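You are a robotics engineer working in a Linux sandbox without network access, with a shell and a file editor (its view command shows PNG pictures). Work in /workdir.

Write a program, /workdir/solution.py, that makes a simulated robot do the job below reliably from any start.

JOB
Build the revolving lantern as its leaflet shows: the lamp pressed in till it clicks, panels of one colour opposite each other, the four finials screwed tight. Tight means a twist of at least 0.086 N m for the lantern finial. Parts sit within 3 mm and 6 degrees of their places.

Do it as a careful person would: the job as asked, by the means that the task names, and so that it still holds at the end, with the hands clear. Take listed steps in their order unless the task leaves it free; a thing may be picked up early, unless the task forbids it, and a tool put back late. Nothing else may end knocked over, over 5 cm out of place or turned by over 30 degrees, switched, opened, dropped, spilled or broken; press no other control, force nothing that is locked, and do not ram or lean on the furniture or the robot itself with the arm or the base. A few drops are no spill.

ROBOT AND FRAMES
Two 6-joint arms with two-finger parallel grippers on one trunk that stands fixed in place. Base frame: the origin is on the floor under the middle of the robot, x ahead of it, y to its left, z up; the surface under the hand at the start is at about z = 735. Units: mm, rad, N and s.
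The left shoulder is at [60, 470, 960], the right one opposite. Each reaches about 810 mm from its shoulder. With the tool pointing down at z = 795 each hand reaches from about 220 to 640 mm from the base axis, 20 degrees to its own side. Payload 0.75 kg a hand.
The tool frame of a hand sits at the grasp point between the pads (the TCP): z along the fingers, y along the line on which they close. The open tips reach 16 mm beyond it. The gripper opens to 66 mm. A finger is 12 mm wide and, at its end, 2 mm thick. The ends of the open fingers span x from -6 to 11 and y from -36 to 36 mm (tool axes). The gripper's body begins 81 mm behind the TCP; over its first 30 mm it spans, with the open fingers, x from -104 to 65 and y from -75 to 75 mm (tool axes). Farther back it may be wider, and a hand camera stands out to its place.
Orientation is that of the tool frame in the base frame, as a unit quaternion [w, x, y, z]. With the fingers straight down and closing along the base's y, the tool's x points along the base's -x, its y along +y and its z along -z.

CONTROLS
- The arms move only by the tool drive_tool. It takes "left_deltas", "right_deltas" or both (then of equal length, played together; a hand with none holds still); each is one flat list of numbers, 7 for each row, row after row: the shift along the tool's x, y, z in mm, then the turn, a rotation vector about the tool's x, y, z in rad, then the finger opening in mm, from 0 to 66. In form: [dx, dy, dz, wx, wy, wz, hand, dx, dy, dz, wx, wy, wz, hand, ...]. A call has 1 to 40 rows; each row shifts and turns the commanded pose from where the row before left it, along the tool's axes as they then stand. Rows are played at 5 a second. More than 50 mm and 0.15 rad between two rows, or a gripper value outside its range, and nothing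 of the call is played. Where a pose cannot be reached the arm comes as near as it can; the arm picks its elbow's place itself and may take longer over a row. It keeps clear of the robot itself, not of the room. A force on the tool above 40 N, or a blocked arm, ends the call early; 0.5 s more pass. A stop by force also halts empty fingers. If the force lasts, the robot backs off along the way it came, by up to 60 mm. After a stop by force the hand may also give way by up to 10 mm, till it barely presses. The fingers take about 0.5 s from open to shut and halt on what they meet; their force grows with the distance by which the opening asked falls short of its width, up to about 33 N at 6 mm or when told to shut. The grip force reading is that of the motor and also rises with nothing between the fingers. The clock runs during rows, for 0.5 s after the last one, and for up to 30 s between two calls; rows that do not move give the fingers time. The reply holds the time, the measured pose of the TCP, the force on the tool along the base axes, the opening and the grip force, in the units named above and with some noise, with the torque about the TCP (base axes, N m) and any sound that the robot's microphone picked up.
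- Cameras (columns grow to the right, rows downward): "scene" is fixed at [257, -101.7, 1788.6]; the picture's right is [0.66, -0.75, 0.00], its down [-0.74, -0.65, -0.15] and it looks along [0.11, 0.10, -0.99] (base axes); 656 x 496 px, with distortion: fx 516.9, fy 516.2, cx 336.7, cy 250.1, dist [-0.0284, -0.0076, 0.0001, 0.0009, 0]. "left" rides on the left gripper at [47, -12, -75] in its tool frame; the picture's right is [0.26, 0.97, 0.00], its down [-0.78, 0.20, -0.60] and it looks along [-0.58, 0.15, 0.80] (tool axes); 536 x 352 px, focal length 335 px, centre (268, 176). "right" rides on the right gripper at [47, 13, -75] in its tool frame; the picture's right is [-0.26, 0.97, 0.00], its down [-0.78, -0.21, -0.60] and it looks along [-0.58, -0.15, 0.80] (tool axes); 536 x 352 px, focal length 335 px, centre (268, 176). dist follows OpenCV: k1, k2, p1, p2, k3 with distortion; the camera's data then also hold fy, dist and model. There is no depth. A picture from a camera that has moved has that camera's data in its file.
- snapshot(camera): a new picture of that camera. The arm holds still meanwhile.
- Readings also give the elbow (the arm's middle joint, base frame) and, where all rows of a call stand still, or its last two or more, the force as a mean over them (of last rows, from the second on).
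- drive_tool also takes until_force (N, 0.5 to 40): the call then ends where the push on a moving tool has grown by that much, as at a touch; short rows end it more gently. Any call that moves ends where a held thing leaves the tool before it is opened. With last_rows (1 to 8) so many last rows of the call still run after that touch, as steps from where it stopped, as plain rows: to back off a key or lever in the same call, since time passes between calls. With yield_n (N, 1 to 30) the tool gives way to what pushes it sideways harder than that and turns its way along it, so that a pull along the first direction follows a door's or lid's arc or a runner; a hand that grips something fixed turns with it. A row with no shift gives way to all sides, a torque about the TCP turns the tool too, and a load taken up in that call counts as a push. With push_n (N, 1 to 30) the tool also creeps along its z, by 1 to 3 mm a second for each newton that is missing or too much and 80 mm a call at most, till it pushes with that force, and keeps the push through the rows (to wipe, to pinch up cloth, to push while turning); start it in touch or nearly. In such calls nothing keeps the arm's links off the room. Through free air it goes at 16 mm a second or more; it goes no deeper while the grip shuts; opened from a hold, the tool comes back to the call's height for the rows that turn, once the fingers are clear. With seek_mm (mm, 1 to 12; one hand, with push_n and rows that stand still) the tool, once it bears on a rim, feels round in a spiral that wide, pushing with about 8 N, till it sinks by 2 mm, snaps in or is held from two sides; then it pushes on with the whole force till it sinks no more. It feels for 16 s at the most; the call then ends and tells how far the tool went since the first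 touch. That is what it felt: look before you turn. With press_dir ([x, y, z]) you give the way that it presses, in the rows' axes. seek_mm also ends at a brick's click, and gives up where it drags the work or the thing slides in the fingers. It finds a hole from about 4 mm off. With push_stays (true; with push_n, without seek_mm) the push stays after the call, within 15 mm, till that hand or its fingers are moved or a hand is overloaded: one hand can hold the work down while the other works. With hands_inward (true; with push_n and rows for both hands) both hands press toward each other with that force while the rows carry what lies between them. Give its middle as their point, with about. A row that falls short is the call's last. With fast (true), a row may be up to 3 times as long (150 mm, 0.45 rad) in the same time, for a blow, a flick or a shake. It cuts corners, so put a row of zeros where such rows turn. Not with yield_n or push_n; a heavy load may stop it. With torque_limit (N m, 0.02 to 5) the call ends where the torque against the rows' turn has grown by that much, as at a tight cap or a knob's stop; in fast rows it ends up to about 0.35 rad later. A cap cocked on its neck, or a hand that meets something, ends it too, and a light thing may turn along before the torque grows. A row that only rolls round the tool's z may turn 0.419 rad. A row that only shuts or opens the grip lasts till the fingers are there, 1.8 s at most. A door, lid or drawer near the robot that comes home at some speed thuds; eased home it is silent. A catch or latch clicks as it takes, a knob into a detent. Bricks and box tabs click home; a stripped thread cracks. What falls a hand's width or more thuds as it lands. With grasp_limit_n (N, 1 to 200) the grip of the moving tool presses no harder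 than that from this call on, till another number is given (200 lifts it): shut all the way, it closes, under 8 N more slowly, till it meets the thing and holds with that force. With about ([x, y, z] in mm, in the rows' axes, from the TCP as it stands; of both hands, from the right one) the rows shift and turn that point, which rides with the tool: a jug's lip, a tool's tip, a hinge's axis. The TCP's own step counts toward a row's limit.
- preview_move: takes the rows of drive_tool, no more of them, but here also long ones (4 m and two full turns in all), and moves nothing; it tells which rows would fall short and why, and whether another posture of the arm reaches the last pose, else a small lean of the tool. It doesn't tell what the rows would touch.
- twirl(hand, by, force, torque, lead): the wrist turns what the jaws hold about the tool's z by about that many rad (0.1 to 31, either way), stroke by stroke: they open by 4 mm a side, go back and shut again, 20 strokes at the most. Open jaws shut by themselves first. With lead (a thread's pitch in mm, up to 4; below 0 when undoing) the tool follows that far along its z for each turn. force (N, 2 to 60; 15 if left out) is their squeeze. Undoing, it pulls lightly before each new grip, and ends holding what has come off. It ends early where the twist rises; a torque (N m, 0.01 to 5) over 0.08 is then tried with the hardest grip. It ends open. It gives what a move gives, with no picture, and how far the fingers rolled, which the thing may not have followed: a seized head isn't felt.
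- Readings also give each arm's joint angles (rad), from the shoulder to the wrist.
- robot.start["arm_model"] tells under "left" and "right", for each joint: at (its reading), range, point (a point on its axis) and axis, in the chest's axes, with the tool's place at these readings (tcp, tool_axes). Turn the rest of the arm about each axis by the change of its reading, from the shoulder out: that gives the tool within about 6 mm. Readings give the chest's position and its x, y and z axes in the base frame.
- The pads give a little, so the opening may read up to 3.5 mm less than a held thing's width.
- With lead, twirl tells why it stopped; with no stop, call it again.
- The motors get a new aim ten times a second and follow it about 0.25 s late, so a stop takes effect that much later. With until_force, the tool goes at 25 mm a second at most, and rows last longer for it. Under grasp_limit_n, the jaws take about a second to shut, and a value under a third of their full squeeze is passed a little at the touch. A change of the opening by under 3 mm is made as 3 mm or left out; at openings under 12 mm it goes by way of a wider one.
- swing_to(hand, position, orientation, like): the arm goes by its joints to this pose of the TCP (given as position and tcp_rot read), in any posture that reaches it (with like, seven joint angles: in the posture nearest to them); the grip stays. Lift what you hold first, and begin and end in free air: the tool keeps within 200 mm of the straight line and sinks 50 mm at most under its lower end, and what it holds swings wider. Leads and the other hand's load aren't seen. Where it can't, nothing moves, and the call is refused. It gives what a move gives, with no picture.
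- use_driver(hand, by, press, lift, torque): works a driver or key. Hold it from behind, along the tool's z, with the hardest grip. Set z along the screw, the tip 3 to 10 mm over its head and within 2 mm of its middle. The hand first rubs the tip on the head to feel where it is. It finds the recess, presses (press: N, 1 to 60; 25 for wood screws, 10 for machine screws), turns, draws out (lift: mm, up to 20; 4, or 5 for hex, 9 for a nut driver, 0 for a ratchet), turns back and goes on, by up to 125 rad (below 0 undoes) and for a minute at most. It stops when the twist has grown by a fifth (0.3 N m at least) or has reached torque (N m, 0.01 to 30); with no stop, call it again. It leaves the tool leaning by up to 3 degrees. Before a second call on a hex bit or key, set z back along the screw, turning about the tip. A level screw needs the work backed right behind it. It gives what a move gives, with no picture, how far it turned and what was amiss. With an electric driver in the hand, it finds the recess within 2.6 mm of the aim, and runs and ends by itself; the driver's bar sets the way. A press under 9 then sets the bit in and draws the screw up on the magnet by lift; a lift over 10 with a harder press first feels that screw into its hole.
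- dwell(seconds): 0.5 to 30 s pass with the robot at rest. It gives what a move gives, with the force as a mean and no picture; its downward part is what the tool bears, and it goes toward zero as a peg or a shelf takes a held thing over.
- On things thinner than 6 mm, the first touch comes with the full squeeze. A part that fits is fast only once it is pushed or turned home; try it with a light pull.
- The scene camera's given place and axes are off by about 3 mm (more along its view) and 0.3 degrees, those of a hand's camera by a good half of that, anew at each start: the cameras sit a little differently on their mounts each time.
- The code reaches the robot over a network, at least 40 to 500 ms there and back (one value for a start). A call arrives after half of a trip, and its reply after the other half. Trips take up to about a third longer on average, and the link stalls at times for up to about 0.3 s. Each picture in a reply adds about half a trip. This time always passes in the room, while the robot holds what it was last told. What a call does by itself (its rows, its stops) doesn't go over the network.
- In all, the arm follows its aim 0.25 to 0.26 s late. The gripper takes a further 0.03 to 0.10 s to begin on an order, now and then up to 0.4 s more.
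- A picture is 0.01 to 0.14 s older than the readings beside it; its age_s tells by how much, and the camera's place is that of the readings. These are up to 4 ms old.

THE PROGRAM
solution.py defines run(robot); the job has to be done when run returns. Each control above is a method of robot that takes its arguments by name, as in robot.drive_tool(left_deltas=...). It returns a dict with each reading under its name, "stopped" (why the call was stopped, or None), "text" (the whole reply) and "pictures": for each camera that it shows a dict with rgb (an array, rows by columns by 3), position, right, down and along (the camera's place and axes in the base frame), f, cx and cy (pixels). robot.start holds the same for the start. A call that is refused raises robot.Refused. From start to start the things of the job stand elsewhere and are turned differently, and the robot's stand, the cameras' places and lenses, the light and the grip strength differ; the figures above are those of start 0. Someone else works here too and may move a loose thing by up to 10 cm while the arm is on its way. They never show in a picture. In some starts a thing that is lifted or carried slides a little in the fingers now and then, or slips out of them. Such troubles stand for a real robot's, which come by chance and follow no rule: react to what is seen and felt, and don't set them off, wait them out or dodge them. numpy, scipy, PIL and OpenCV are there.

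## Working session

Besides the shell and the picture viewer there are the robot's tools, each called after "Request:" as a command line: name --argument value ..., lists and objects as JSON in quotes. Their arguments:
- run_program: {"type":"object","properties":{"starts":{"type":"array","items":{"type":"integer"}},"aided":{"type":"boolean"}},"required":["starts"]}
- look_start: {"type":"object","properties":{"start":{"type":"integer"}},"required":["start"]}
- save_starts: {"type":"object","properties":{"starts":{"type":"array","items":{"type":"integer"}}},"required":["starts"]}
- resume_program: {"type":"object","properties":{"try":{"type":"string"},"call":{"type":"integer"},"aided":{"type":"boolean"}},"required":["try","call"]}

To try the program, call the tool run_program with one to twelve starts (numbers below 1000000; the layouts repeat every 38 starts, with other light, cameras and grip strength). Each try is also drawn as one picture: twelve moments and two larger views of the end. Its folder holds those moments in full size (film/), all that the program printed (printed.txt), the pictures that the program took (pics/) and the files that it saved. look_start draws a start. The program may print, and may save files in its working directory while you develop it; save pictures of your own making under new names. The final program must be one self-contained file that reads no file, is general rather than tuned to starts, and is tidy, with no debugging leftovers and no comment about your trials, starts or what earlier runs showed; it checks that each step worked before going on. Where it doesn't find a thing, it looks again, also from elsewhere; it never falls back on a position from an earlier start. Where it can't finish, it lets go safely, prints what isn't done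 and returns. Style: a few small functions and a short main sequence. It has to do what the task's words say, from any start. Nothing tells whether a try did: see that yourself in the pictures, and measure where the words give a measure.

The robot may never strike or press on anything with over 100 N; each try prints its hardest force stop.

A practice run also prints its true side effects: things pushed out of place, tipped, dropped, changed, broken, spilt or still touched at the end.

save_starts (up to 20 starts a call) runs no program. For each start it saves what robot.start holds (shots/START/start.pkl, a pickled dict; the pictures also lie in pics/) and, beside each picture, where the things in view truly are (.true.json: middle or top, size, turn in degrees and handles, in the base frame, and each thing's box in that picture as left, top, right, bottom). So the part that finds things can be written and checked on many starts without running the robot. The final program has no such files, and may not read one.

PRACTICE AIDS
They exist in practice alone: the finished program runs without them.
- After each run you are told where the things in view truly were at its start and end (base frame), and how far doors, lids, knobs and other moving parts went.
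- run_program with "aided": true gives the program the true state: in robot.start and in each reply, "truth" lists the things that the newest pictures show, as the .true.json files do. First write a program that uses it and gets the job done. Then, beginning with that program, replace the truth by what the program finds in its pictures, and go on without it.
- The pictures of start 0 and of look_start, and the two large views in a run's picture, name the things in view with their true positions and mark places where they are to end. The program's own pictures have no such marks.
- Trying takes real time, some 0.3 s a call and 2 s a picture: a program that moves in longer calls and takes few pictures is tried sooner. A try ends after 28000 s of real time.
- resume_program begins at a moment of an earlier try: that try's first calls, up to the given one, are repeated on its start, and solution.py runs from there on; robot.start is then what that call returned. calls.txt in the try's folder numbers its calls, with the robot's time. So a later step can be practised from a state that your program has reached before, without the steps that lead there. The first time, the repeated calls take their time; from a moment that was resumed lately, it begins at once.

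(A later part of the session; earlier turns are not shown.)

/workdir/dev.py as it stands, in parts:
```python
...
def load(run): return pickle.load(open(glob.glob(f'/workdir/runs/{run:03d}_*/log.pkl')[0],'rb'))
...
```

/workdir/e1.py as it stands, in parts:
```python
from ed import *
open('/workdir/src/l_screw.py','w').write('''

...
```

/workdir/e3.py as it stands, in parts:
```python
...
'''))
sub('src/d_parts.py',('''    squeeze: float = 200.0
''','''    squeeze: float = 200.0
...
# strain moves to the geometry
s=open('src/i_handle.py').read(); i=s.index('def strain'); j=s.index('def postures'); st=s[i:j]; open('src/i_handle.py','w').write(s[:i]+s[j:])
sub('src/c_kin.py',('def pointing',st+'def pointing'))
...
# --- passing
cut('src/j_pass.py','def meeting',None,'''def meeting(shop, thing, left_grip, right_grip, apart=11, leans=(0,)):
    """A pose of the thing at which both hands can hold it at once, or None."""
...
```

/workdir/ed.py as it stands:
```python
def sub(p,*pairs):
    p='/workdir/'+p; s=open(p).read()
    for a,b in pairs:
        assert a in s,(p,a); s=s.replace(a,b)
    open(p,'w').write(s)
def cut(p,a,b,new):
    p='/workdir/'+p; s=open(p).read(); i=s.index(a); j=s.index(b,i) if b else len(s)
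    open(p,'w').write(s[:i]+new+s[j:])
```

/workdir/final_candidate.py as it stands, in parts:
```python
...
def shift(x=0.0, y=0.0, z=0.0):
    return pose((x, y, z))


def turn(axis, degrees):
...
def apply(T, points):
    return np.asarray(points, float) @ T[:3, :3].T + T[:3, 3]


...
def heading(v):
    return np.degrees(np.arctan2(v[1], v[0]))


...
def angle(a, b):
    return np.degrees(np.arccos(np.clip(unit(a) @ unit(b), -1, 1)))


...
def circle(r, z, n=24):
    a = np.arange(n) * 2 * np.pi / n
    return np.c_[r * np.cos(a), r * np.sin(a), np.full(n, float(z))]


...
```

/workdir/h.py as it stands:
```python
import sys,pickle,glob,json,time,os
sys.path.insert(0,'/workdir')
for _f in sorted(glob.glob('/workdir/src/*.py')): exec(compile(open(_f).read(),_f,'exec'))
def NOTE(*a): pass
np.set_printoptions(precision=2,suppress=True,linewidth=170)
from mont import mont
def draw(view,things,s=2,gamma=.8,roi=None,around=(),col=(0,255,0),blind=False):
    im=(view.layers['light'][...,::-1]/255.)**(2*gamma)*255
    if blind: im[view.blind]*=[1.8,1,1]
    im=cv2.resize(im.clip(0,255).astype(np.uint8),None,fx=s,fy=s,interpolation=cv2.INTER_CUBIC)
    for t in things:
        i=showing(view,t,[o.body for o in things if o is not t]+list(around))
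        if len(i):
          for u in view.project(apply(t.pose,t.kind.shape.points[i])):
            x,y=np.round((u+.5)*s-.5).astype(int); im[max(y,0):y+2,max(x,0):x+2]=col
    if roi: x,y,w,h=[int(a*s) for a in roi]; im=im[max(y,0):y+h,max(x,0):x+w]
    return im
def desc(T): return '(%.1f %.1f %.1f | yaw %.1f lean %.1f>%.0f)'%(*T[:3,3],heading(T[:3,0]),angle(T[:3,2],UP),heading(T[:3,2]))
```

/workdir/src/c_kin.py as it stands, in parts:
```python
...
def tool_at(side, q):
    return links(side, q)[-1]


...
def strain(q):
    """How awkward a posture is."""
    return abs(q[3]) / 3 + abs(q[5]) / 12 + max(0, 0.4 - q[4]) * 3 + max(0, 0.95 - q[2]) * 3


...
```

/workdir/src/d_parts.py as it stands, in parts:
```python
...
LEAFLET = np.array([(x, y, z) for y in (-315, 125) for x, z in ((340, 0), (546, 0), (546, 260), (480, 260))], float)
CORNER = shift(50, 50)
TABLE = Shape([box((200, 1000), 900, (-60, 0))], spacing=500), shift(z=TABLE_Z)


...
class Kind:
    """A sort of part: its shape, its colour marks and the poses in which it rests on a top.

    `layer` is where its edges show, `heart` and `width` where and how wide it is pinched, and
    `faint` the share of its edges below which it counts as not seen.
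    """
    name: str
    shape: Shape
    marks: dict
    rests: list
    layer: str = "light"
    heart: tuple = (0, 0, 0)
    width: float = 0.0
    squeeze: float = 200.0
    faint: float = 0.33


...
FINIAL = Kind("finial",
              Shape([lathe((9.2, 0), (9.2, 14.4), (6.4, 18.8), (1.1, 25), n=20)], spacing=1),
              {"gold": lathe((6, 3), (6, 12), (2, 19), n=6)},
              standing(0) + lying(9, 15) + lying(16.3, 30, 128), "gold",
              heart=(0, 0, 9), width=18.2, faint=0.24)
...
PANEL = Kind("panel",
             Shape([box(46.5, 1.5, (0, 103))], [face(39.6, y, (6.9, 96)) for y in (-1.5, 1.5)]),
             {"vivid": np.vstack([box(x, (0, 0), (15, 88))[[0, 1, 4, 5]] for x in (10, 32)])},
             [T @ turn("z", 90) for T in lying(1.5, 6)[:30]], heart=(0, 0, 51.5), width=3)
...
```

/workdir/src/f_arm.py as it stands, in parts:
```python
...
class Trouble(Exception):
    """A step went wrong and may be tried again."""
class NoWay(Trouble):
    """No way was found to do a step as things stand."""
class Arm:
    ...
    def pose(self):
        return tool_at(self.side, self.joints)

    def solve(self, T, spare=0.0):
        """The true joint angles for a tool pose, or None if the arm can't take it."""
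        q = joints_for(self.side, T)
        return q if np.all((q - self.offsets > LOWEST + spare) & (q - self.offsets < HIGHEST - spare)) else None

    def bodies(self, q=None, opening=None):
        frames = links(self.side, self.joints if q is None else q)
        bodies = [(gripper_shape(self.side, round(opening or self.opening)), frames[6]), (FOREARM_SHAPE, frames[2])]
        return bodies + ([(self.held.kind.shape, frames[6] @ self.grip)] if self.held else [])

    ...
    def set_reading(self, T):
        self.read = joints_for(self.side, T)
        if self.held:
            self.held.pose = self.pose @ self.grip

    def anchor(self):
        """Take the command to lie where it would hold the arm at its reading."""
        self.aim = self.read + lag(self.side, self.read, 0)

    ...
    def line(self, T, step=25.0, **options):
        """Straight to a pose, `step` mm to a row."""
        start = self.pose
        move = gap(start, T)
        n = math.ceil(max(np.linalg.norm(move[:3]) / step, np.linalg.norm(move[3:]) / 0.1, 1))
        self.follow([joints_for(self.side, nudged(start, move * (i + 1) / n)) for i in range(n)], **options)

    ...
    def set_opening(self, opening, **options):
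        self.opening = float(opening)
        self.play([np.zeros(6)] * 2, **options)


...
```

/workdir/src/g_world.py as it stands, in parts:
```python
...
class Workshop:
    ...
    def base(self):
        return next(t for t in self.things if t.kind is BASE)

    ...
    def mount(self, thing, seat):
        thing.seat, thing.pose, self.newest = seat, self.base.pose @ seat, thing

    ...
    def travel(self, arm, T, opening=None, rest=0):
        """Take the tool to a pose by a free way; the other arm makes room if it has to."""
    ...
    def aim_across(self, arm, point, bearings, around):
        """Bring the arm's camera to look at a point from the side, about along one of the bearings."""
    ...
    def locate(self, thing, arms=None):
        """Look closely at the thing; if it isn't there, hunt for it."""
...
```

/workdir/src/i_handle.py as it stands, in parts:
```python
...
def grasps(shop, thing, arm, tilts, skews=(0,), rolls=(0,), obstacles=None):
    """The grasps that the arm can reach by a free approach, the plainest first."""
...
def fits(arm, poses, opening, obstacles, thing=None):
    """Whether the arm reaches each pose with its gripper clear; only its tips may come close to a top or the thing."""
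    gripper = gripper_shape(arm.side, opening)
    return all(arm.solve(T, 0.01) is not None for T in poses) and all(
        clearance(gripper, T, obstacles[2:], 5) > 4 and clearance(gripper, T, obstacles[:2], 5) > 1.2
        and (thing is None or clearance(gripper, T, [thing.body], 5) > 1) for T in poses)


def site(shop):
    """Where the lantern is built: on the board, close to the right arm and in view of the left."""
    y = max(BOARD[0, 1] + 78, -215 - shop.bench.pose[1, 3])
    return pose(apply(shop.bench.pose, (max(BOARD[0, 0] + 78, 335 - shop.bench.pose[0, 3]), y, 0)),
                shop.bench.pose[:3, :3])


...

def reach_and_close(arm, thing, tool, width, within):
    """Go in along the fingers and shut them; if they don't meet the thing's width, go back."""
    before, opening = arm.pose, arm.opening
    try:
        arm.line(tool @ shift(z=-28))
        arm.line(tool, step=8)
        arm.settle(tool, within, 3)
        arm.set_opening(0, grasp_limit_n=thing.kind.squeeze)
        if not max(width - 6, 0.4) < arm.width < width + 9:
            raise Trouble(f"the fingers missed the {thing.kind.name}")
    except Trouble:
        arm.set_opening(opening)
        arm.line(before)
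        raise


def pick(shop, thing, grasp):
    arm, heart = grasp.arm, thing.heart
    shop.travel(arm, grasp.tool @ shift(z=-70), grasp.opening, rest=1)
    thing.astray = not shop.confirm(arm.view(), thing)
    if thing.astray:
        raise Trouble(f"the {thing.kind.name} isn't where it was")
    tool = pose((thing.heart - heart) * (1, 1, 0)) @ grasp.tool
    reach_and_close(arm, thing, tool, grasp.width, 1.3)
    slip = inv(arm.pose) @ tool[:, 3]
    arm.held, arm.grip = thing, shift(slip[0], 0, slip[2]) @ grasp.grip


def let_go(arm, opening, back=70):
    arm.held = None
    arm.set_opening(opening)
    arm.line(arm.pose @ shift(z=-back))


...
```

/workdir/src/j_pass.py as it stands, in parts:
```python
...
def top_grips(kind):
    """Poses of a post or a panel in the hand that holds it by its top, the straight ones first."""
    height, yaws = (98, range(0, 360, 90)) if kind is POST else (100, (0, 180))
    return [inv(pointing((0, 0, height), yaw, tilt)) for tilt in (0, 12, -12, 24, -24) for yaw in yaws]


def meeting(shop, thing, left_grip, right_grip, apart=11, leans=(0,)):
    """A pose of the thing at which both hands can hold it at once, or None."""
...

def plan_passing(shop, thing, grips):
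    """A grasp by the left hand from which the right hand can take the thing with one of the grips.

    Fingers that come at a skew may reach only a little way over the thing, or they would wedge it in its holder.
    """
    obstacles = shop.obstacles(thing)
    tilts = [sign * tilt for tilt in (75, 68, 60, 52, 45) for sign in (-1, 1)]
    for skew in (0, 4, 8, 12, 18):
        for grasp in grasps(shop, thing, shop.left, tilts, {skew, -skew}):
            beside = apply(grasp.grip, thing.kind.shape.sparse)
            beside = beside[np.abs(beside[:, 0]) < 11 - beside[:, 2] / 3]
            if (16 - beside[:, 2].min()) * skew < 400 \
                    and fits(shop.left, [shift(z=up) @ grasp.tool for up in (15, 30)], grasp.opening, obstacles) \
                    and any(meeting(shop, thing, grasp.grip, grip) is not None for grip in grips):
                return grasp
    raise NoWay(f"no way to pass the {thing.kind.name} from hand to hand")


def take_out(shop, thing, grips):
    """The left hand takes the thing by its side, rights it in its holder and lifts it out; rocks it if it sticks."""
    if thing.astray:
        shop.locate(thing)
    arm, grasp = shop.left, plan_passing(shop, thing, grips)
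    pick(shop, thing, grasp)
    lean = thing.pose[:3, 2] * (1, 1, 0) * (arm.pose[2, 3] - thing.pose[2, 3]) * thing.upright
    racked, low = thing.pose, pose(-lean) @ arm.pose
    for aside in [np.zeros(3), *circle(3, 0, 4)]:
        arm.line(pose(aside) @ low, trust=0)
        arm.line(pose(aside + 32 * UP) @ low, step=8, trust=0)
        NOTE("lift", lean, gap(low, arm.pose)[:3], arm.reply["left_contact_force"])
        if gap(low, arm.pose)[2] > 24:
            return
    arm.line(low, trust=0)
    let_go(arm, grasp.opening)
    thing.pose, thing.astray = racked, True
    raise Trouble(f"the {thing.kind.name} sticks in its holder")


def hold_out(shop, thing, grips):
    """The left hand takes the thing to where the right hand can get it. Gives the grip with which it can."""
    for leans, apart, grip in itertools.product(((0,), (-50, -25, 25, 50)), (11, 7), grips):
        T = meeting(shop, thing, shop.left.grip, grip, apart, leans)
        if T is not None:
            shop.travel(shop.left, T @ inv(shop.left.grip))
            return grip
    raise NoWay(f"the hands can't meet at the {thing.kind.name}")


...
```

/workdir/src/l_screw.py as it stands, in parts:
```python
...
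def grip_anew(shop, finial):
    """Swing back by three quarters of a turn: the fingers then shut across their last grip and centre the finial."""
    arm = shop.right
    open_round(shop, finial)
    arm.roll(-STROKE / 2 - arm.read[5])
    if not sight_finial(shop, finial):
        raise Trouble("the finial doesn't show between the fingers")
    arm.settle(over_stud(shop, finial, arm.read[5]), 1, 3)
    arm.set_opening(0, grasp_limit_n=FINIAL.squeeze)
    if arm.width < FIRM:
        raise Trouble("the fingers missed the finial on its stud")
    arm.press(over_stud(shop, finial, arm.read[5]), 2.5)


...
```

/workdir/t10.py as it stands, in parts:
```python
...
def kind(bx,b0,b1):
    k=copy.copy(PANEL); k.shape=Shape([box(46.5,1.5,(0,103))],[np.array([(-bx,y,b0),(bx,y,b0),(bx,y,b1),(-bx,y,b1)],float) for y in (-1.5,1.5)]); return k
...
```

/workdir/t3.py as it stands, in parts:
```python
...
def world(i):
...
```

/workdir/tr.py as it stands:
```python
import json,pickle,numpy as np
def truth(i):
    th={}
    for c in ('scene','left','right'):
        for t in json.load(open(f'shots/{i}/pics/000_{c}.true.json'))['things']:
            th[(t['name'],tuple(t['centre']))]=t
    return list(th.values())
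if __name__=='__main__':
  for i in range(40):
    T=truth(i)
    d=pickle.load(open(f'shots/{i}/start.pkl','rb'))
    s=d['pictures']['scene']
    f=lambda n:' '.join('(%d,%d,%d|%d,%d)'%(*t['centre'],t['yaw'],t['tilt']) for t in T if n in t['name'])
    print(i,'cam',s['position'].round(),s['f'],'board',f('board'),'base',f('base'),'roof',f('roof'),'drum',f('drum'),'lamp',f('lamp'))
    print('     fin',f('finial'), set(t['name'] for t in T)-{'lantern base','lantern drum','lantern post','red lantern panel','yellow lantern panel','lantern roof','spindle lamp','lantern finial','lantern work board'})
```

```bash
cd /workdir && cat > t13.py <<'EOF'
from t3 import *
import multiprocessing as mp
def place(arm,T):
    arm.set_reading(T); arm.anchor()
def one(i):
    cv2.setNumThreads(1)
    shop=world(i); base=shop.things[8]; base.pose=site(shop); base.seat=np.eye(4); out=[]; t0=time.time()
    shop.things=shop.things[3::-1]+shop.things[4:9]
    for a in shop.arms:
        place(a,PARKED[a.side]); a.follow=(lambda a: lambda path,**k: a.set_reading(tool_at(a.side,path[-1])))(a)
    for n,t in enumerate(shop.things[:8]):
        t1=time.time()
        if t.kind is POST: seats=[turn('z',90*n)@shift(50,50,31)@turn('z',180)]
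        else: seats=[turn('z',90*n)@shift(0,50,31)]; seats.append(seats[0]@turn('z',180))
        def effort(grip):
            ways = [shop.right.solve(shop.base.pose @ seat @ inv(grip), 0.05) for seat in seats]
            return min([strain(q) for q in ways if q is not None], default=99) + angle(grip[:3, 2], -UP) / 20
        grips = sorted((grip for grip in top_grips(t.kind) if effort(grip) < 9), key=effort)
        try:
            g=plan_passing(shop,t,grips); tp=time.time()-t1
            p=inv(g.grip)[:3,3]; rel=inv(t.pose)@g.tool
            sk=np.degrees(np.arcsin(min(abs(rel[0,1]),abs(rel[1,1]))))
            o='%s x%d z%d t%d s%d'%(t.kind.name[:2],p[0],p[2],angle(g.tool[:3,2],-UP),sk+.5)
            shop.travel(shop.left,g.tool@shift(z=-70),g.opening)
            place(shop.left,g.tool); shop.left.held=t; shop.left.grip=g.grip; shop.left.opening=3; place(shop.left,shift(z=32)@g.tool)
            grip=hold_out(shop,t,grips)
            across=heading(shop.left.pose[:3,1])
            shop.aim_across(shop.right,t.heart,(across,across+180),shop.left.bodies())
            eye=(shop.right.pose@shop.right.mount)[:3,3]
            a=angle(eye-t.heart,shop.left.pose[:3,1]); o+=' v%d'%min(a,180-a)
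            shop.travel(shop.right,t.pose@inv(grip)@shift(z=-60),t.kind.width+13)
            o+=' g%d'%angle(grip[:3,2],-UP)
            if tp>3: o+=' %ds'%tp
        except Trouble as e: o='%s FAIL %s'%(t.kind.name,e)
        shop.left.held=None; shop.mount(t,seats[0]); place(shop.right,PARKED['right'])
        out.append(o)
    return '%d %s %.0fs'%(i,'|'.join(out if V else out[:1]+out[3:]),time.time()-t0)
V=0
if __name__=='__main__':
    for r in mp.Pool(2).imap(one,list(map(int,sys.argv[1:])) or range(38)): print(r,flush=True)
EOF
timeout 560 python t13.py
```

```text
0 po x-5 z50 t68 s0 v21 g0|po x-5 z49 t75 s0 v21 g0|pa x17 z62 t68 s0 v29 g12|pa x17 z62 t68 s0 v29 g12|pa x17 z62 t68 s0 v29 g12|pa x17 z62 t68 s0 v29 g12 5s
1 po x-5 z50 t68 s0 v29 g0|po x-5 z49 t75 s0 v47 g0|pa x17 z62 t68 s0 v21 g12|pa x17 z62 t68 s0 v21 g12|pa x17 z62 t68 s0 v21 g12|pa x38 z79 t45 s0 v21 g12 5s
2 po x-5 z50 t68 s0 v21 g0|po x-5 z49 t75 s0 v47 g0|pa x17 z62 t68 s0 v21 g12|pa x17 z62 t68 s0 v21 g12|pa x17 z62 t68 s0 v21 g12|pa x17 z62 t68 s0 v21 g12 5s
3 po x-5 z50 t68 s0 v21 g0|po x-5 z49 t75 s0 v21 g0|pa x17 z62 t68 s0 v21 g12|pa x17 z62 t68 s0 v21 g12|pa x17 z62 t68 s0 v21 g12|pa x17 z62 t68 s0 v21 g12 5s
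4 po x-5 z50 t68 s0 v21 g0|po x-5 z49 t75 s0 v21 g0|pa x17 z62 t68 s0 v21 g12|pa x17 z62 t68 s0 v21 g12|pa x17 z62 t68 s0 v21 g12|pa x43 z84 t45 s4 v21 g12 6s
5 po x-5 z50 t68 s0 v21 g0|po x-5 z49 t75 s0 v29 g0|pa x17 z62 t68 s0 v21 g12|pa x17 z62 t68 s0 v21 g12|pa x17 z62 t68 s0 v21 g12|pa x17 z62 t68 s0 v21 g12 5s
6 po x-5 z50 t68 s0 v21 g0|po x-5 z49 t75 s0 v47 g0|pa x17 z62 t68 s0 v21 g12|pa x17 z62 t68 s0 v21 g12|pa x17 z62 t68 s0 v21 g12|pa x17 z62 t68 s0 v21 g12 5s
7 po x-5 z50 t68 s0 v21 g0|po x-5 z49 t75 s0 v21 g0|pa x17 z62 t68 s0 v29 g12|pa x17 z62 t68 s0 v29 g12|pa x17 z62 t68 s0 v29 g12|pa x17 z62 t68 s0 v29 g12 5s
8 po x-5 z50 t68 s0 v29 g0|po x-5 z49 t75 s0 v21 g0|pa x17 z62 t68 s0 v21 g12|pa x17 z62 t68 s0 v21 g12|pa x17 z62 t68 s0 v21 g12|pa x44 z83 t52 s4 v21 g12 5s
9 po x-5 z50 t68 s0 v21 g0|po x-5 z49 t75 s0 v21 g0|pa x17 z62 t68 s0 v21 g12|pa x17 z62 t68 s0 v21 g12|pa x17 z62 t68 s0 v21 g12|pa x38 z78 t52 s8 v21 g24 5s
10 po x-5 z50 t68 s0 v21 g0|po x-5 z49 t75 s0 v21 g0|pa x17 z62 t68 s0 v29 g12|pa x17 z62 t68 s0 v29 g12|pa x17 z62 t68 s0 v29 g12|pa x17 z62 t68 s0 v29 g12 5s
11 po x-5 z50 t68 s0 v29 g0|po x-5 z49 t75 s0 v21 g0|pa x17 z62 t68 s0 v21 g12|pa x17 z62 t68 s0 v21 g12|pa x13 z59 t75 s0 v21 g0|pa x38 z79 t45 s4 v21 g24 6s
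12 po x-5 z50 t68 s0 v21 g0|po x-5 z49 t75 s0 v21 g0|pa x17 z62 t68 s0 v21 g12|pa x17 z62 t68 s0 v21 g12|pa x17 z62 t68 s0 v21 g12|pa x17 z62 t68 s0 v21 g12 6s
13 po x-5 z50 t68 s0 v21 g0|po x-5 z49 t75 s0 v47 g0|pa x17 z62 t68 s0 v21 g12|pa x17 z62 t68 s0 v21 g12|pa x43 z84 t45 s0 v21 g12|panel FAIL no way to pass the panel from hand to hand 4s
14 po x-5 z50 t68 s0 v21 g0|po x-5 z49 t75 s0 v21 g0|pa x17 z62 t68 s0 v29 g12|pa x17 z62 t68 s0 v29 g12|pa x17 z62 t68 s0 v29 g12|pa x17 z62 t68 s0 v29 g12 5s
15 po x-5 z50 t68 s0 v29 g0|po x-5 z49 t75 s0 v21 g0|pa x17 z62 t68 s0 v21 g12|pa x17 z62 t68 s0 v21 g12|pa x17 z62 t68 s0 v21 g12|pa x38 z79 t45 s4 v21 g24 5s
16 po x-5 z50 t68 s0 v21 g0|po x-5 z49 t75 s0 v21 g0|pa x17 z62 t68 s0 v29 g12|pa x17 z62 t68 s0 v29 g12|pa x17 z62 t68 s0 v29 g12|pa x39 z77 t60 s8 v21 g0 5s
17 po x-5 z50 t68 s0 v29 g0|po x-5 z49 t75 s0 v21 g0|pa x17 z62 t68 s0 v21 g12|pa x17 z62 t68 s0 v21 g12|pa x17 z62 t68 s0 v21 g12|pa x17 z62 t68 s0 v21 g12 5s
18 po x-5 z50 t68 s0 v21 g0|po x-5 z49 t75 s0 v21 g0|pa x17 z62 t68 s0 v29 g12|pa x17 z62 t68 s0 v29 g12|pa x17 z62 t68 s0 v29 g12|pa x17 z62 t68 s0 v29 g12 5s
19 po x-5 z50 t68 s0 v21 g0|po x-5 z49 t75 s0 v47 g0|pa x17 z62 t68 s0 v21 g12|pa x17 z62 t68 s0 v21 g12|pa x17 z62 t68 s0 v21 g12|pa x38 z79 t45 s0 v21 g24 5s
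20 po x-5 z50 t68 s0 v21 g0|po x-5 z49 t75 s0 v21 g0|pa x17 z62 t68 s0 v29 g12|pa x17 z62 t68 s0 v29 g12|pa x17 z62 t68 s0 v29 g12|pa x17 z62 t68 s0 v29 g12 5s
21 po x-5 z50 t68 s0 v21 g0|po x-5 z49 t75 s0 v21 g0|pa x17 z62 t68 s0 v21 g12|pa x17 z62 t68 s0 v21 g12|pa x17 z62 t68 s0 v21 g12|pa x17 z62 t68 s0 v21 g12 6s
22 po x-5 z50 t68 s0 v29 g0|po x-5 z49 t75 s0 v21 g0|pa x17 z62 t68 s0 v21 g12|pa x17 z62 t68 s0 v21 g12|pa x17 z62 t68 s0 v21 g12|pa x38 z79 t45 s0 v21 g24 6s
23 po x-5 z50 t68 s0 v21 g0|po x-5 z49 t75 s0 v47 g0|pa x17 z62 t68 s0 v21 g12|pa x17 z62 t68 s0 v21 g12|pa x17 z62 t68 s0 v21 g12|pa x24 z64 t68 s0 v21 g0 5s
24 po x-5 z50 t68 s0 v21 g0|po x-5 z49 t75 s0 v21 g0|pa x17 z62 t68 s0 v21 g12|pa x17 z62 t68 s0 v21 g12|pa x17 z62 t68 s0 v21 g12|pa x23 z66 t60 s0 v21 g0 6s
25 po x-5 z50 t68 s0 v21 g0|po x-5 z49 t75 s0 v29 g0|pa x17 z62 t68 s0 v21 g12|pa x17 z62 t68 s0 v21 g12|pa x17 z62 t68 s0 v21 g12|pa x17 z62 t68 s0 v21 g12 5s
26 po x-5 z50 t68 s0 v21 g0|po x-5 z49 t75 s4 v29 g0|pa x17 z62 t68 s0 v29 g12|pa x17 z62 t68 s0 v29 g12|pa x17 z62 t68 s0 v29 g12|pa x17 z62 t68 s0 v29 g12 6s
27 po x-5 z50 t68 s0 v29 g0|po x-5 z49 t75 s0 v47 g0|pa x17 z62 t68 s0 v21 g12|pa x17 z62 t68 s0 v21 g12|pa x17 z62 t68 s0 v21 g12|pa x43 z84 t45 s0 v21 g12 5s
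28 po x-5 z50 t68 s0 v21 g0|po x-5 z49 t75 s0 v21 g0|pa x17 z62 t68 s0 v29 g12|pa x17 z62 t68 s0 v29 g12|pa x17 z62 t68 s0 v29 g12|pa x17 z62 t68 s0 v29 g12 5s
29 po x-5 z50 t68 s0 v21 g0|po x-5 z49 t75 s0 v21 g0|pa x17 z62 t68 s0 v21 g12|pa x17 z62 t68 s0 v21 g12|pa x17 z62 t68 s0 v21 g12|pa x38 z78 t52 s4 v21 g24 6s
30 po x-5 z50 t68 s0 v29 g0|po x-5 z49 t75 s0 v21 g0|pa x17 z62 t68 s0 v29 g12|pa x17 z62 t68 s0 v29 g12|pa x17 z62 t68 s0 v29 g12|pa x38 z78 t52 s4 v21 g0 5s
31 po x-5 z50 t68 s0 v21 g0|po x-5 z49 t75 s0 v21 g0|pa x17 z62 t68 s0 v29 g12|pa x17 z62 t68 s0 v29 g12|pa x17 z62 t68 s0 v29 g12|pa x17 z62 t68 s0 v29 g12 5s
32 po x-5 z50 t68 s0 v29 g0|po x-5 z49 t75 s0 v21 g0|pa x17 z62 t68 s0 v21 g12|pa x17 z62 t68 s0 v21 g12|pa x17 z62 t68 s0 v21 g12|pa x44 z83 t52 s4 v21 g12 5s
33 po x-5 z50 t68 s0 v21 g0|po x-5 z49 t75 s0 v47 g0|pa x17 z62 t68 s0 v21 g12|pa x17 z62 t68 s0 v21 g12|pa x17 z62 t68 s0 v21 g12|pa x24 z64 t68 s0 v21 g0 5s
34 po x-5 z50 t68 s0 v21 g0|po x-5 z49 t75 s0 v47 g0|pa x17 z62 t68 s0 v21 g12|pa x17 z62 t68 s0 v21 g12|pa x17 z62 t68 s0 v21 g12|pa x17 z62 t68 s0 v21 g12 5s
35 po x-5 z50 t68 s0 v21 g0|po x-5 z49 t75 s0 v21 g0|pa x17 z62 t68 s0 v29 g12|pa x17 z62 t68 s0 v29 g12|pa x17 z62 t68 s0 v29 g12|pa x17 z62 t68 s0 v29 g12 5s
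36 po x-5 z50 t68 s0 v21 g0|po x-5 z49 t75 s0 v21 g0|pa x17 z62 t68 s0 v29 g12|pa x17 z62 t68 s0 v29 g12|pa x17 z62 t68 s0 v29 g12|pa x17 z62 t68 s0 v29 g12 5s
37 po x-5 z50 t68 s0 v21 g0|po x-5 z49 t75 s0 v21 g0|pa x17 z62 t68 s0 v29 g12|pa x17 z62 t68 s0 v29 g12|pa x17 z62 t68 s0 v29 g12|pa x17 z62 t68 s0 v29 g12 5s
```

```bash
cd /workdir && cat > t14.py <<'EOF'
from t3 import *
for i in (13,16,9):
    shop=world(i); base=shop.things[8]; base.pose=site(shop); base.seat=np.eye(4)
    t=shop.things[7]; shop.things=[t,base]; print(i,desc(t.pose), desc(shop.bench.pose))
    grips=top_grips(PANEL)
    obstacles = shop.obstacles(t)
    tilts = [sign * tilt for tilt in (75, 68, 60, 52, 45) for sign in (-1, 1)]
    for skew in (0,4,8,12,15,18,24):
        n=0
        for grasp in grasps(shop, t, shop.left, tilts, {skew, -skew}):
            beside = apply(grasp.grip, t.kind.shape.sparse)
            beside = beside[np.abs(beside[:, 0]) < 11 - beside[:, 2] / 3]
            p=inv(grasp.grip)[:3,3]
            print('  ',skew,p.round(),round(angle(grasp.tool[:3,2],-UP)),'depth %.0f'%(16 - beside[:, 2].min()),fits(shop.left, [shift(z=up) @ grasp.tool for up in (15, 30)], grasp.opening, obstacles),[meeting(shop,t,grasp.grip,g) is not None for g in grips].count(True), np.degrees(shop.left.solve(grasp.tool)).round())
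            n+=1
            if n>5: break
        if n and i!=13: break
    for arm in shop.arms:
      print(arm.side,[(round(angle(g.tool[:3,2],-UP)),inv(g.grip)[:3,3].round()) for g in itertools.islice(grasps(shop,t,arm,range(-80,81,5),(0,),(0,)),6)])
EOF
python t14.py
```

```text
13 (686.0 200.0 744.0 | yaw 86.0 lean 0.0>0) (433.8 127.2 744.0 | yaw -4.0 lean 0.0>0)
   18 [28.  0. 93.] 60 depth 36 True 0 [ -7.  68.  38. -64.  64. -86.]
   18 [28. -0. 93.] 60 depth 36 True 0 [ -7.  68.  38. -64.  64.  94.]
   18 [28. -0. 94.] 52 depth 36 True 0 [ -9.  68.  33. -53.  66.  85.]
   18 [28.  0. 94.] 52 depth 36 True 0 [ -9.  68.  33. -53.  66. -95.]
   18 [35.  0. 95.] 68 depth 29 True 0 [ -5.  68.  42. -74.  65. -77.]
   18 [35. -0. 95.] 68 depth 29 True 0 [ -5.  68.  42. -74.  65. 103.]
   24 [39. -0. 79.] 52 depth 36 True 4 [ -8.  63.  45. -56.  57.  88.]
   24 [39.  0. 79.] 52 depth 36 True 4 [ -8.  63.  45. -56.  57. -92.]
   24 [39.  0. 59.] 52 depth 39 True 5 [ -8.  65.  45. -57.  56. -90.]
   24 [39. -0. 59.] 52 depth 39 True 2 [ -8.  65.  45. -57.  56.  90.]
   24 [39. -0. 78.] 60 depth 31 True 5 [ -7.  64.  49. -68.  56. -81.]
   24 [38. -0. 79.] 45 depth 38 True 1 [-10.  64.  40. -46.  59.  79.]
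left []
right []
16 (655.0 100.0 744.0 | yaw 92.0 lean 0.0>0) (411.8 1.3 744.0 | yaw 2.0 lean 0.0>0)
   8 [28.  0. 93.] 60 depth 36 True 0 [-17.  68.  38. -64.  59. -89.]
   8 [28.  0. 93.] 60 depth 36 True 0 [-17.  68.  38. -64.  59.  91.]
   8 [33. -0. 98.] 52 depth 29 True 0 [-18.  67.  34. -53.  61.  82.]
   8 [35.  0. 95.] 68 depth 29 True 0 [-15.  67.  43. -76.  60. -78.]
   8 [33.  0. 98.] 52 depth 29 True 0 [-18.  67.  34. -53.  61. -98.]
   8 [35.  0. 95.] 68 depth 29 True 0 [-15.  67.  43. -76.  60. 102.]
left []
right []
9 (626.0 74.0 744.0 | yaw 87.0 lean 0.0>0) (375.1 -3.2 744.0 | yaw -3.0 lean 0.0>0)
   8 [28. -0. 93.] 60 depth 36 True 0 [-20.  66.  41. -65.  61. -86.]
   8 [28. -0. 93.] 60 depth 36 True 0 [-20.  66.  41. -65.  61.  94.]
   8 [28.  0. 94.] 52 depth 36 True 0 [-21.  67.  36. -53.  62.  84.]
   8 [28. -0. 94.] 52 depth 36 True 0 [-21.  67.  36. -53.  62. -96.]
   8 [29. -0. 92.] 68 depth 36 True 0 [-18.  68.  43. -76.  61. -77.]
   8 [29.  0. 92.] 68 depth 36 True 0 [-18.  68.  43. -76.  61. 103.]
left []
right []
```

```bash
cd /workdir && grep -n "plan_passing\|TROUBLE\|=== STEP 1[0-3]" runs/031_start16/log.txt | cut -c1-200 | tail -22; cat rr.py; python - <<'EOF'
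import pickle
s=pickle.load(open('/workdir/shots/0/start.pkl','rb'))
print([j['range'] for j in s['arm_model']['left']['joints']] if 'joints' in s['arm_model']['left'] else s['arm_model']['left'])
EOF
```

```text
242:[288 534s] < plan_passing G(left [411.8 158.6 814.8] tilt68 w16) cpu0
262:[319 585s] > plan_passing  post[413. 103. 817.] ..
263:[319 585s] < plan_passing G(left [413.3 108.6 814.8] tilt68 w16) cpu0
283:[351 637s] > plan_passing  post[415.  53. 817.] ..
284:[351 637s] < plan_passing G(left [414.8  58.6 814.8] tilt68 w16) cpu0
304:[384 698s] > plan_passing  post[416.   3. 816.] ..
305:[384 698s] < plan_passing G(left [416.3   8.9 814.1] tilt75 w16) cpu0
325:[414 748s] > plan_passing  panel[516.  96. 796.] ..
326:[414 748s] < plan_passing G(left [515.  135.9 801.9] tilt68 w3) cpu0
347:[448 798s] === STEP 10 slide in a panel cpu 72
348:[448 798s] > plan_passing  panel[564.  98. 796.] ..
349:[448 798s] < plan_passing G(left [563.  137.3 802. ] tilt68 w3) cpu0
370:[483 849s] === STEP 11 slide in a panel cpu 76
371:[483 849s] > plan_passing  panel[612.  99. 796.] ..
372:[483 849s] < plan_passing G(left [611.  138.8 802.1] tilt68 w3) cpu0
393:[522 918s] === STEP 12 slide in a panel cpu 81
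394:[522 918s] > plan_passing  panel[660. 101. 796.] ..
395:[522 918s] < plan_passing G(left [657.8 140.1 822.2] tilt68 w3) cpu0
400:[529 932s] NOTE TROUBLE the left arm was stopped: stopped in row 4 (left hand): the force on the tool passed its limit at 40 N (the readings are from after the stop); the commanded pose is now the
422:[567 986s] === STEP 13 lay on the roof cpu 88
505:[683 1187s] NOTE TROUBLE the right arm was stopped: stopped in row 1 (right hand): the force on the tool passed its limit at 40 N (the readings are from after the stop); the commanded pose is now 
516:[696 1207s] NOTE TROUBLE the right arm was stopped: stopped in row 1 (right hand): the force on the tool passed its limit at 40 N (the readings are from after the stop); the commanded pose is now 
import sys,re
# usage: rr.py run-start first last side
d='/workdir/runs/%s/replies.txt'%sys.argv[1].replace('-','_start'); a,b=int(sys.argv[2]),int(sys.argv[3]); side=sys.argv[4]
for blk in re.split(r'(?m)^(?=#\d+ )',open(d).read())[1:]:
    n=int(blk[1:].split()[0])
    if a<=n<=b:
        g=lambda k:(re.search(r'(?m)^%s: (.*)$'%k,blk) or [0,''])[1]
        print(blk.split('\n')[0][:70].replace("'",'').replace('_deltas','').replace('drive_tool','d'),g('time_s'),g(side+'_position'),'F',g(side+'_contact_force'),'w',g(side+'_grip_width'),g(side+'_gripper_force'),g('heard'),g('stopped')[:60])
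{'at': [0.71401, 0.16109, 0.0, 1.52402, -0.00017, 1.47812, 0.7107], 'range': [[-3.05433, 3.05433], [-1.81514, 1.22173], [0.0, 0.0], [0.03491, 3.10669], [-3.05433, 3.05433], [-1.8326, 2.19911], [-3.05433, 3.05433]], 'point': [[60.0, 470.0, -48.0], [60.0, 470.0, 0.0], [60.0, 470.0, 0.0], [140.8, 400.0, 286.6], [291.0, 269.9, 263.7], [366.0, 204.8, 252.3], [364.3, 206.3, 147.6]], 'axis': [[0.0, 0.0, -1.0], [0.6549, 0.7557, 0.0], [0.0, 0.0, 0.0], [0.6549, 0.7557, 0.0], [-0.7508, 0.6506, 0.1141], [0.6549, 0.7557, 0.0002], [0.0163, -0.0143, 0.9998]], 'slides': [False, False, False, False, False, False, False], 'tcp': [362.9, 207.6, 52.6], 'tool_axes': [[-0.9999, 0.0025, 0.0155], [0.0027, 0.9999, 0.0143], [-0.0155, 0.0143, -0.9998]]}
```

```bash
cd /workdir && sed -n 393,404p runs/031_start16/log.txt | cut -c1-220; python rr.py 031-16 522 535 left; sed -n 372,378p runs/031_start16/log.txt | cut -c1-200;  python rr.py 031-16 483 491 left; grep -h "plan_passing G" runs/031_start*/log.txt | grep "w3" | cut -d' ' -f4- | sort -k3 | awk '{print}' | tail -12
```

```text
[522 918s] === STEP 12 slide in a panel cpu 81
[522 918s] > plan_passing  panel[660. 101. 796.] ..
[522 918s] < plan_passing G(left [657.8 140.1 822.2] tilt68 w3) cpu0
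[522 918s] > pick  panel[660. 101. 796.] G(left [657.8 140.1 822.2] tilt68 w3)
[524 924s]   fit v524 panel 0.96 (658.8 100.3 744.9 | yaw 91.7 lean 3.8>-177) d[-4.8 -0.6 -0.1]
[527 929s] < pick None cpu0
[529 932s]   >> drive_tool {'stopped': 'stopped in row 4 (left hand): the force on the tool passed its limit at 40 N (the readings are from after the stop); the commanded pose is now the measured one'}
[529 932s] NOTE TROUBLE the left arm was stopped: stopped in row 4 (left hand): the force on the tool passed its limit at 40 N (the readings are from after the stop); the commanded pose is now the measured one [0.1, -1.2
[532 936s]   search v532 lantern 0.33 0.30 0.30 0.28 (410.5 -252.0 743.9 | yaw 24.0 lean 0.0>0)
[532 936s]   fit v532 lantern 0.21 (414.7 -262.1 743.9 | yaw 23.9 lean 0.2>-105) d[  4.2 -10.2   0. ]
[534 940s]   search v534 lantern 0.43 0.41 0.37 0.37 (410.7 -271.1 743.9 | yaw 12.0 lean 0.0>0)
[534 940s]   fit v534 lantern 0.51 (412.9 -277.1 743.9 | yaw 12.8 lean 0.3>-19) d[ 2.3 -6.   0. ]
#522 snapshot {camera: right}   F  w    
#523 d {left: 24} 924.5 [635.4, 200.3, 843.5] F [-9.7, 1.4, 3.2] w 18.6 0.0  
#524 snapshot {camera: left}   F  w    
#525 d {left: 2} 925.9 [633.9, 152.6, 826.2] F [-11.0, 2.9, 2.2] w 18.6 0.0  
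#526 d {left: 4} 927.5 [644.6, 133.4, 816.7] F [-10.5, 3.3, 3.8] w 18.6 0.0  
#527 d {left: 2, grasp_limit_n: 200.0} 928.8 [645.5, 133.5, 817.0] F [-6.0, 2.0, 2.0] w 4.8 32.9  
#528 d {left: 4} 930.3 [642.1, 135.8, 818.7] F [29.0, -9.5, -17.5] w 4.2 33.5  
#529 d {left: 11} 931.8 [591.6, 97.2, 827.2] F [-13.7, 2.6, 3.3] w 2.1 32.8  
#530 d {left: 4} 933.4 [602.5, 111.2, 860.8] F [11.2, -4.2, -5.4] w 1.8 33.2  
#531 d {right: 7} 935.6 [602.3, 111.3, 861.0] F [7.1, -1.6, -4.3] w 1.8 32.8  
#532 snapshot {camera: right}   F  w    
#533 d {right: 9} 939.8 [602.5, 111.1, 861.9] F [6.1, -1.2, -3.8] w 1.8 32.9  
#534 snapshot {camera: right}   F  w    
#535 d {left: 9} 944.7 [347.9, -22.8, 966.9] F [7.6, -7.1, -2.0] w 1.8 33.5  
[483 849s] < plan_passing G(left [611.  138.8 802.1] tilt68 w3) cpu0
[483 849s] > pick  panel[612.  99. 796.] G(left [611.  138.8 802.1] tilt68 w3)
[485 856s]   fit v485 panel 0.94 (610.4 98.0 744.9 | yaw 92.0 lean 3.3>173) d[-4.7 -0.9 -0. ]
[490 862s] < pick None cpu0
[496 883s]   fit v496 panel 0.83 (399.0 -129.7 886.4 | yaw 149.9 lean 0.5>-166) d[  0.5  -0.5 -11.9]
[496 883s] NOTE grip panel 0.83 [-11.32   0.12   5.31   0.25   0.75   0.71] [  1.4  -0.2 -11.9] [-7.7, -7.2, -4.6]
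[506 901s]   fit v506 lantern 0.82 (425.5 -214.5 742.8 | yaw 0.7 lean 0.4>72) d[-0.9  0.7 -1.6]
#483 snapshot {camera: right}   F  w    
#484 d {left: 30} 856.0 [601.4, 199.0, 824.0] F [-7.7, 0.3, 2.9] w 15.9 0.0  
#485 snapshot {camera: left}   F  w    
#486 d {left: 2} 857.4 [593.9, 155.4, 806.2] F [-10.5, 3.5, 3.3] w 15.9 0.0  
#487 d {left: 4} 859.1 [599.6, 133.2, 796.6] F [-4.2, 1.6, 1.8] w 15.9 0.0  
#488 d {left: 1} 859.9 [597.9, 132.7, 797.5] F [12.4, -3.4, -6.4] w 15.9 0.0  
#489 d {left: 1} 860.8 [597.6, 132.5, 796.4] F [-10.7, 4.5, 3.3] w 15.9 0.1  
#490 d {left: 2, grasp_limit_n: 200.0} 862.1 [600.1, 134.2, 797.0] F [-7.3, 2.3, 2.7] w 1.8 32.7  
#491 d {left: 4} 863.6 [601.3, 134.4, 827.7] F [11.5, -3.2, -5.0] w 1.8 33.0  
plan_passing G(left [552.  218.9 801.2] tilt68 w3) cpu0
plan_passing G(left [554.1 200.9 802. ] tilt68 w3) cpu0
plan_passing G(left [563.  137.3 802. ] tilt68 w3) cpu0
plan_passing G(left [570.2 161.5 801.5] tilt68 w3) cpu0
plan_passing G(left [575.  115.9 801.2] tilt68 w3) cpu0
plan_passing G(left [586.2 214.7 801.7] tilt68 w3) cpu0
plan_passing G(left [590.4 174.4 801.1] tilt68 w3) cpu0
plan_passing G(left [599.2 199.1 801.1] tilt68 w3) cpu0
plan_passing G(left [611.  138.8 802.1] tilt68 w3) cpu0
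plan_passing G(left [622.1 120.2 823.7] tilt68 w3) cpu0
plan_passing G(left [646.6 196.4 822. ] tilt60 w3) cpu0
plan_passing G(left [657.8 140.1 822.2] tilt68 w3) cpu0
```

```bash
cd /workdir && cat > e4.py <<'EOF'
from ed import *
sub('src/i_handle.py',
('''def reach_and_close(arm, thing, tool, width, within):
    """Go in along the fingers and shut them; if they don't meet the thing's width, go back."""''',
'''def reach_and_close(arm, thing, tool, width, within, squeeze=FULL_SQUEEZE):
    """Go in along the fingers and shut them; if they don't meet the thing's width, go back."""'''),
('''grasp_limit_n=thing.kind.squeeze)
        if not max(width - 6, 0.4) < arm.width < width + 9:''','''grasp_limit_n=min(squeeze, thing.kind.squeeze))
        if not max(width - 6, 0.4) < arm.width < opening - 3.5:'''),
('def pick(shop, thing, grasp):','def pick(shop, thing, grasp, squeeze=FULL_SQUEEZE):'),
('grasp.width, 1.3)','grasp.width, 1.3, squeeze)'))
sub('src/d_parts.py',('squeeze: float = 200.0','squeeze: float = FULL_SQUEEZE'),
('CORNER = shift(50, 50)\n','CORNER = shift(50, 50)\nFULL_SQUEEZE = 200.0\n'))
sub('src/l_screw.py',('grasp_limit_n=FINIAL.squeeze','grasp_limit_n=FULL_SQUEEZE'))
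cut('src/j_pass.py','def plan_passing','def hold_out','''def plan_passing(shop, thing, grips):
    """A grasp by the left hand from which the right hand can take the thing with one of the grips.

    Fingers that come at a skew may reach only a little way over the thing, or they would wedge it in its holder.
    """
    obstacles = shop.obstacles(thing)
    tilts = [sign * tilt for tilt in (75, 68, 60, 52, 45) for sign in (-1, 1)]
    for skew in range(0, 33, 4):
        for grasp in grasps(shop, thing, shop.left, tilts, {skew, -skew}):
            beside = apply(grasp.grip, thing.kind.shape.sparse)
            overlap = 16 - beside[np.abs(beside[:, 0]) < 11 - beside[:, 2] / 3, 2].min()
            way = [shift(z=up) @ grasp.tool for up in (15, 30, 45)]
            if (overlap < 40 or not skew) and fits(shop.left, way, grasp.opening, obstacles) \\
                    and any(meeting(shop, thing, grasp.grip, grip) is not None for grip in grips):
                return grasp
    raise NoWay(f"no way to pass the {thing.kind.name} from hand to hand")


def lift_clear(arm, low):
    """Lift from a pose, and pull on as long as what is held comes along. Gives whether it came out of its holder."""
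    arm.line(low, trust=0)
    for up in (32, 45):
        arm.line(shift(z=up) @ low, step=8, trust=0)
        risen = gap(low, arm.pose)[2]
        NOTE("lift", gap(low, arm.pose)[:3], arm.reply["left_contact_force"], arm.width, arm.reply["left_gripper_force"])
        if not 5 < risen < 24:
            break
    return risen >= 24


def take_out(shop, thing, grips):
    """The left hand takes the thing by its side, rights it in its holder and lifts it out; rocks it if it sticks.

    A panel is held lightly till it is out, since a hard grip can wedge it.
    """
    if thing.astray:
        shop.locate(thing)
    arm, grasp = shop.left, plan_passing(shop, thing, grips)
    pick(shop, thing, grasp, 10 if thing.kind is PANEL else FULL_SQUEEZE)
    lean = thing.pose[:3, 2] * (1, 1, 0) * (arm.pose[2, 3] - thing.pose[2, 3]) * thing.upright
    racked, low = thing.pose, pose(-lean) @ arm.pose
    if any(lift_clear(arm, pose(aside) @ low) for aside in [np.zeros(3), *circle(3, 0, 4)]):
        return arm.set_opening(0, grasp_limit_n=FULL_SQUEEZE)
    arm.line(low, trust=0)
    let_go(arm, grasp.opening)
    thing.pose, thing.astray = racked, True
    raise Trouble(f"the {thing.kind.name} sticks in its holder")


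''')
EOF
python e4.py && python t13.py 13 16 9 4 8 26 & cd /workdir; sleep 1; (python t3.py $(seq 0 2 37) > o1.txt & python t3.py $(seq 1 2 37) > o2.txt; wait); sort -n o1.txt o2.txt
```

```text
13 po x-5 z50 t68 s0 v21 g0|po x-5 z49 t75 s0 v47 g0|pa x17 z62 t68 s0 v21 g12|pa x17 z62 t68 s0 v21 g12|pa x43 z84 t45 s0 v21 g12|pa x38 z78 t52 s20 v21 g0 11s
16 po x-5 z50 t68 s0 v21 g0|po x-5 z49 t75 s0 v21 g0|pa x17 z62 t68 s0 v29 g12|pa x17 z62 t68 s0 v29 g12|pa x17 z62 t68 s0 v29 g12|pa x39 z77 t60 s8 v21 g0 13s
9 po x-5 z50 t68 s0 v21 g0|po x-5 z49 t75 s0 v21 g0|pa x17 z62 t68 s0 v21 g12|pa x17 z62 t68 s0 v21 g12|pa x17 z62 t68 s0 v21 g12|pa x38 z78 t52 s8 v21 g24 13s
4 po x-5 z50 t68 s0 v21 g0|po x-5 z49 t75 s0 v21 g0|pa x17 z62 t68 s0 v21 g12|pa x17 z62 t68 s0 v21 g12|pa x17 z62 t68 s0 v21 g12|pa x43 z84 t45 s4 v21 g12 15s
8 po x-5 z50 t68 s0 v29 g0|po x-5 z49 t75 s0 v21 g0|pa x17 z62 t68 s0 v21 g12|pa x17 z62 t68 s0 v21 g12|pa x17 z62 t68 s0 v21 g12|pa x44 z83 t52 s4 v21 g12 14s
26 po x-5 z50 t68 s0 v21 g0|po x-5 z49 t75 s4 v29 g0|pa x17 z62 t68 s0 v29 g12|pa x17 z62 t68 s0 v29 g12|pa x17 z62 t68 s0 v29 g12|pa x17 z62 t68 s0 v29 g12 14s
0 d R0|f R0 R45|BASE 0|l R53w9 R0 R45|r|f R12 R45|f R45 R45 29s
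1 d R0|f R45|r R0|BASE 30|l R24 R45|f R0 R45|f R19 R45|f R45 R45 R0 12s
2 l R0 R45|f R0 R45|f R45|r R0|BASE 30|f R12 R45|f R0 R45|d 4s
3 f R45|d R0|BASE 0|l R45|f R0 R45|f R15 R45|r|f R19 R45 2s
4 l R45|r R0|f R45|BASE 30|f R0 R45|f R15 R45|d R15|f R45 R45 6s
5 l R45|d R0|f R45|BASE 15|f R0 R45|f R12 R45|f|r 2s
6 f R45|BASE 0|l R53 R45|r|f R0 R45|f R45|f R45 R45|d L0 2s
7 l R45|BASE 15|f R45|d|f R15 R45|r|f R15 R45|f R30 R45 2s
8 f R45|r R0|BASE 30|l FAIL|f R0 R45|d|f R19 R45|f L15 R45|LATE l L0 R45 R45 16s
9 l R0 R45|d R0|BASE 0|f R0 R45|f R15 R45|r|f R0 R45|f R30 R45 5s
10 f R0 R45|f R0 R45|d R0|BASE 15|l L15 R45|f R0 R45|f R0 R45|r 2s
11 f R45|f R0 R45|BASE 15|l L28w18 R0 R45|d|f R0 R45|r|f R30 R45 9s
12 f R45|f R0 R45|d R0|BASE 15|l L0 R45|f R45|f R0 R45|r 2s
13 d R0|f R0 R45|f R15 R45|BASE 45|l R12 R45|f R0 R45|r R15|f FAIL|LATE f L0 R15 R45 17s
14 l R0 R45|f R45|d R0|BASE 0|f R0 R45|f R30 R45|r|f R45 77s
15 d R0|f R0 R45|r R0|BASE 15|l R15 R45|f FAIL|f R0 R45|f R45|LATE f FAIL 19s
16 f R15 R45|f R0 R45|d R0|BASE 30|l L15 R0 R45|f R0 R45|f R0 R45|r 3s
17 f R45|BASE 30|l R45|f R0 R45|f R15 R45|r|d R60|f R30 R45 1s
18 f R45|BASE 15|l L15 R15 R45|f R0 R45|d|r|f R0 R45|f R12 R45 2s
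19 d R0|f R0 R45|f R0 R45|BASE 45|l L15 R45|f R0 R45|f R45|r R30 3s
20 f R45|f R0 R45|r R0|BASE 15|l L0 R45|d|f R19 R45|f R19 R45 2s
21 l R45|BASE 0|f R45|f R0 R45|f R0 R45|r|f FAIL|d R60|LATE f L45 R0 R45 5s
22 f R45|d R0|f R0 R45|BASE 15|l L12 R0 R45|f R0 R45|r R15|f FAIL|LATE f FAIL 7s
23 r R0|f R0 R45|f R0 R45|BASE 0|l R15 R45|d|f R0 R45 R0|f R0 R45 R0 2s
24 l R0 R45|d R0|f R45|BASE 0|f R45|r|f FAIL|f R45 R45|LATE f R0 R45 16s
25 l R0 R45|f R45|f R0 R45|BASE 30|f R0 R45|f R0 R45|d|r 1s
26 f R0 R45|f R0 R45|d R0|r R0|BASE 15|l L32w3 R45|f R0 R45|f FAIL|LATE f L0 R0 R45 22s
27 l R0 R45|f R0 R45|f R0 R45|f R45|BASE 30|r|f R30 R45|d L0 2s
28 f R45|f R0 R45|d R0|BASE 0|l R53 R45|r|f R0 R45|f R15 R45 1s
29 d R0|f R45|f R45|BASE 0|l R46 R45|f R0 R45|f R15 R45|r 2s
30 f R0 R45|d R0|f R0 R45|f R0 R45|BASE 30|l R45|f R0 R45|r 1s
31 l R45|f R0 R45|f R45|d R0|BASE 0|r|f R0 R45|f R45 1s
32 l R45|f R0 R45|r R0|BASE 30|d|f R15 R45|f R30 R45|f R30 R45 2s
33 f R45|f R0 R45|d R0|f R0 R45|BASE 0|l R0 R45|r|f R15 R45 2s
34 f R45|d R0|f R0 R45|f R0 R45|BASE 0|l L15w18 R0 R45|f R0 R45|r 3s
35 f R0 R45|f R0 R45|BASE 0|l R45w9 R45|f R0 R45|d|f R0 R45|r 4s
36 d R0|BASE 0|l R0 R45|f R0 R45|r|f R15 R45|f R12 R45|f R45 R45 2s
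37 d R0|f R0 R45|f R15 R45|BASE 0|l L15 R45|f R0 R45|f R0 R45|r 4s
```

```bash
cd /workdir && python t6.py 8 15 22 13 21 26
```

```text
22 f FAIL (641.2 45.9 753.2 | yaw 105.0 lean 90.0>105) (641.2 45.9 753.2 | yaw 105.0 lean 90.0>105)
22 l L12 R15 FAIL (560.4 253.1 749.0 | yaw -168.0 lean 90.0>-168) (482.6 -455.1 749.0 | yaw -45.0 lean 90.0>-45)
   empty racks: f FAIL
   empty racks: l FAIL
13 f FAIL (465.8 161.3 753.2 | yaw -80.0 lean 90.0>-80) (465.8 161.3 753.2 | yaw -80.0 lean 90.0>-80)
   empty racks: f L0 R30 R45
21 f FAIL (584.0 43.3 753.2 | yaw -99.0 lean 90.0>-99) (584.0 43.3 753.2 | yaw -99.0 lean 90.0>-99)
   empty racks: f L45 R0 R45
26 f FAIL (356.7 196.9 753.2 | yaw -141.0 lean 90.0>-141) (356.7 196.9 753.2 | yaw -141.0 lean 90.0>-141)
   empty racks: f L0 R0 R45
```

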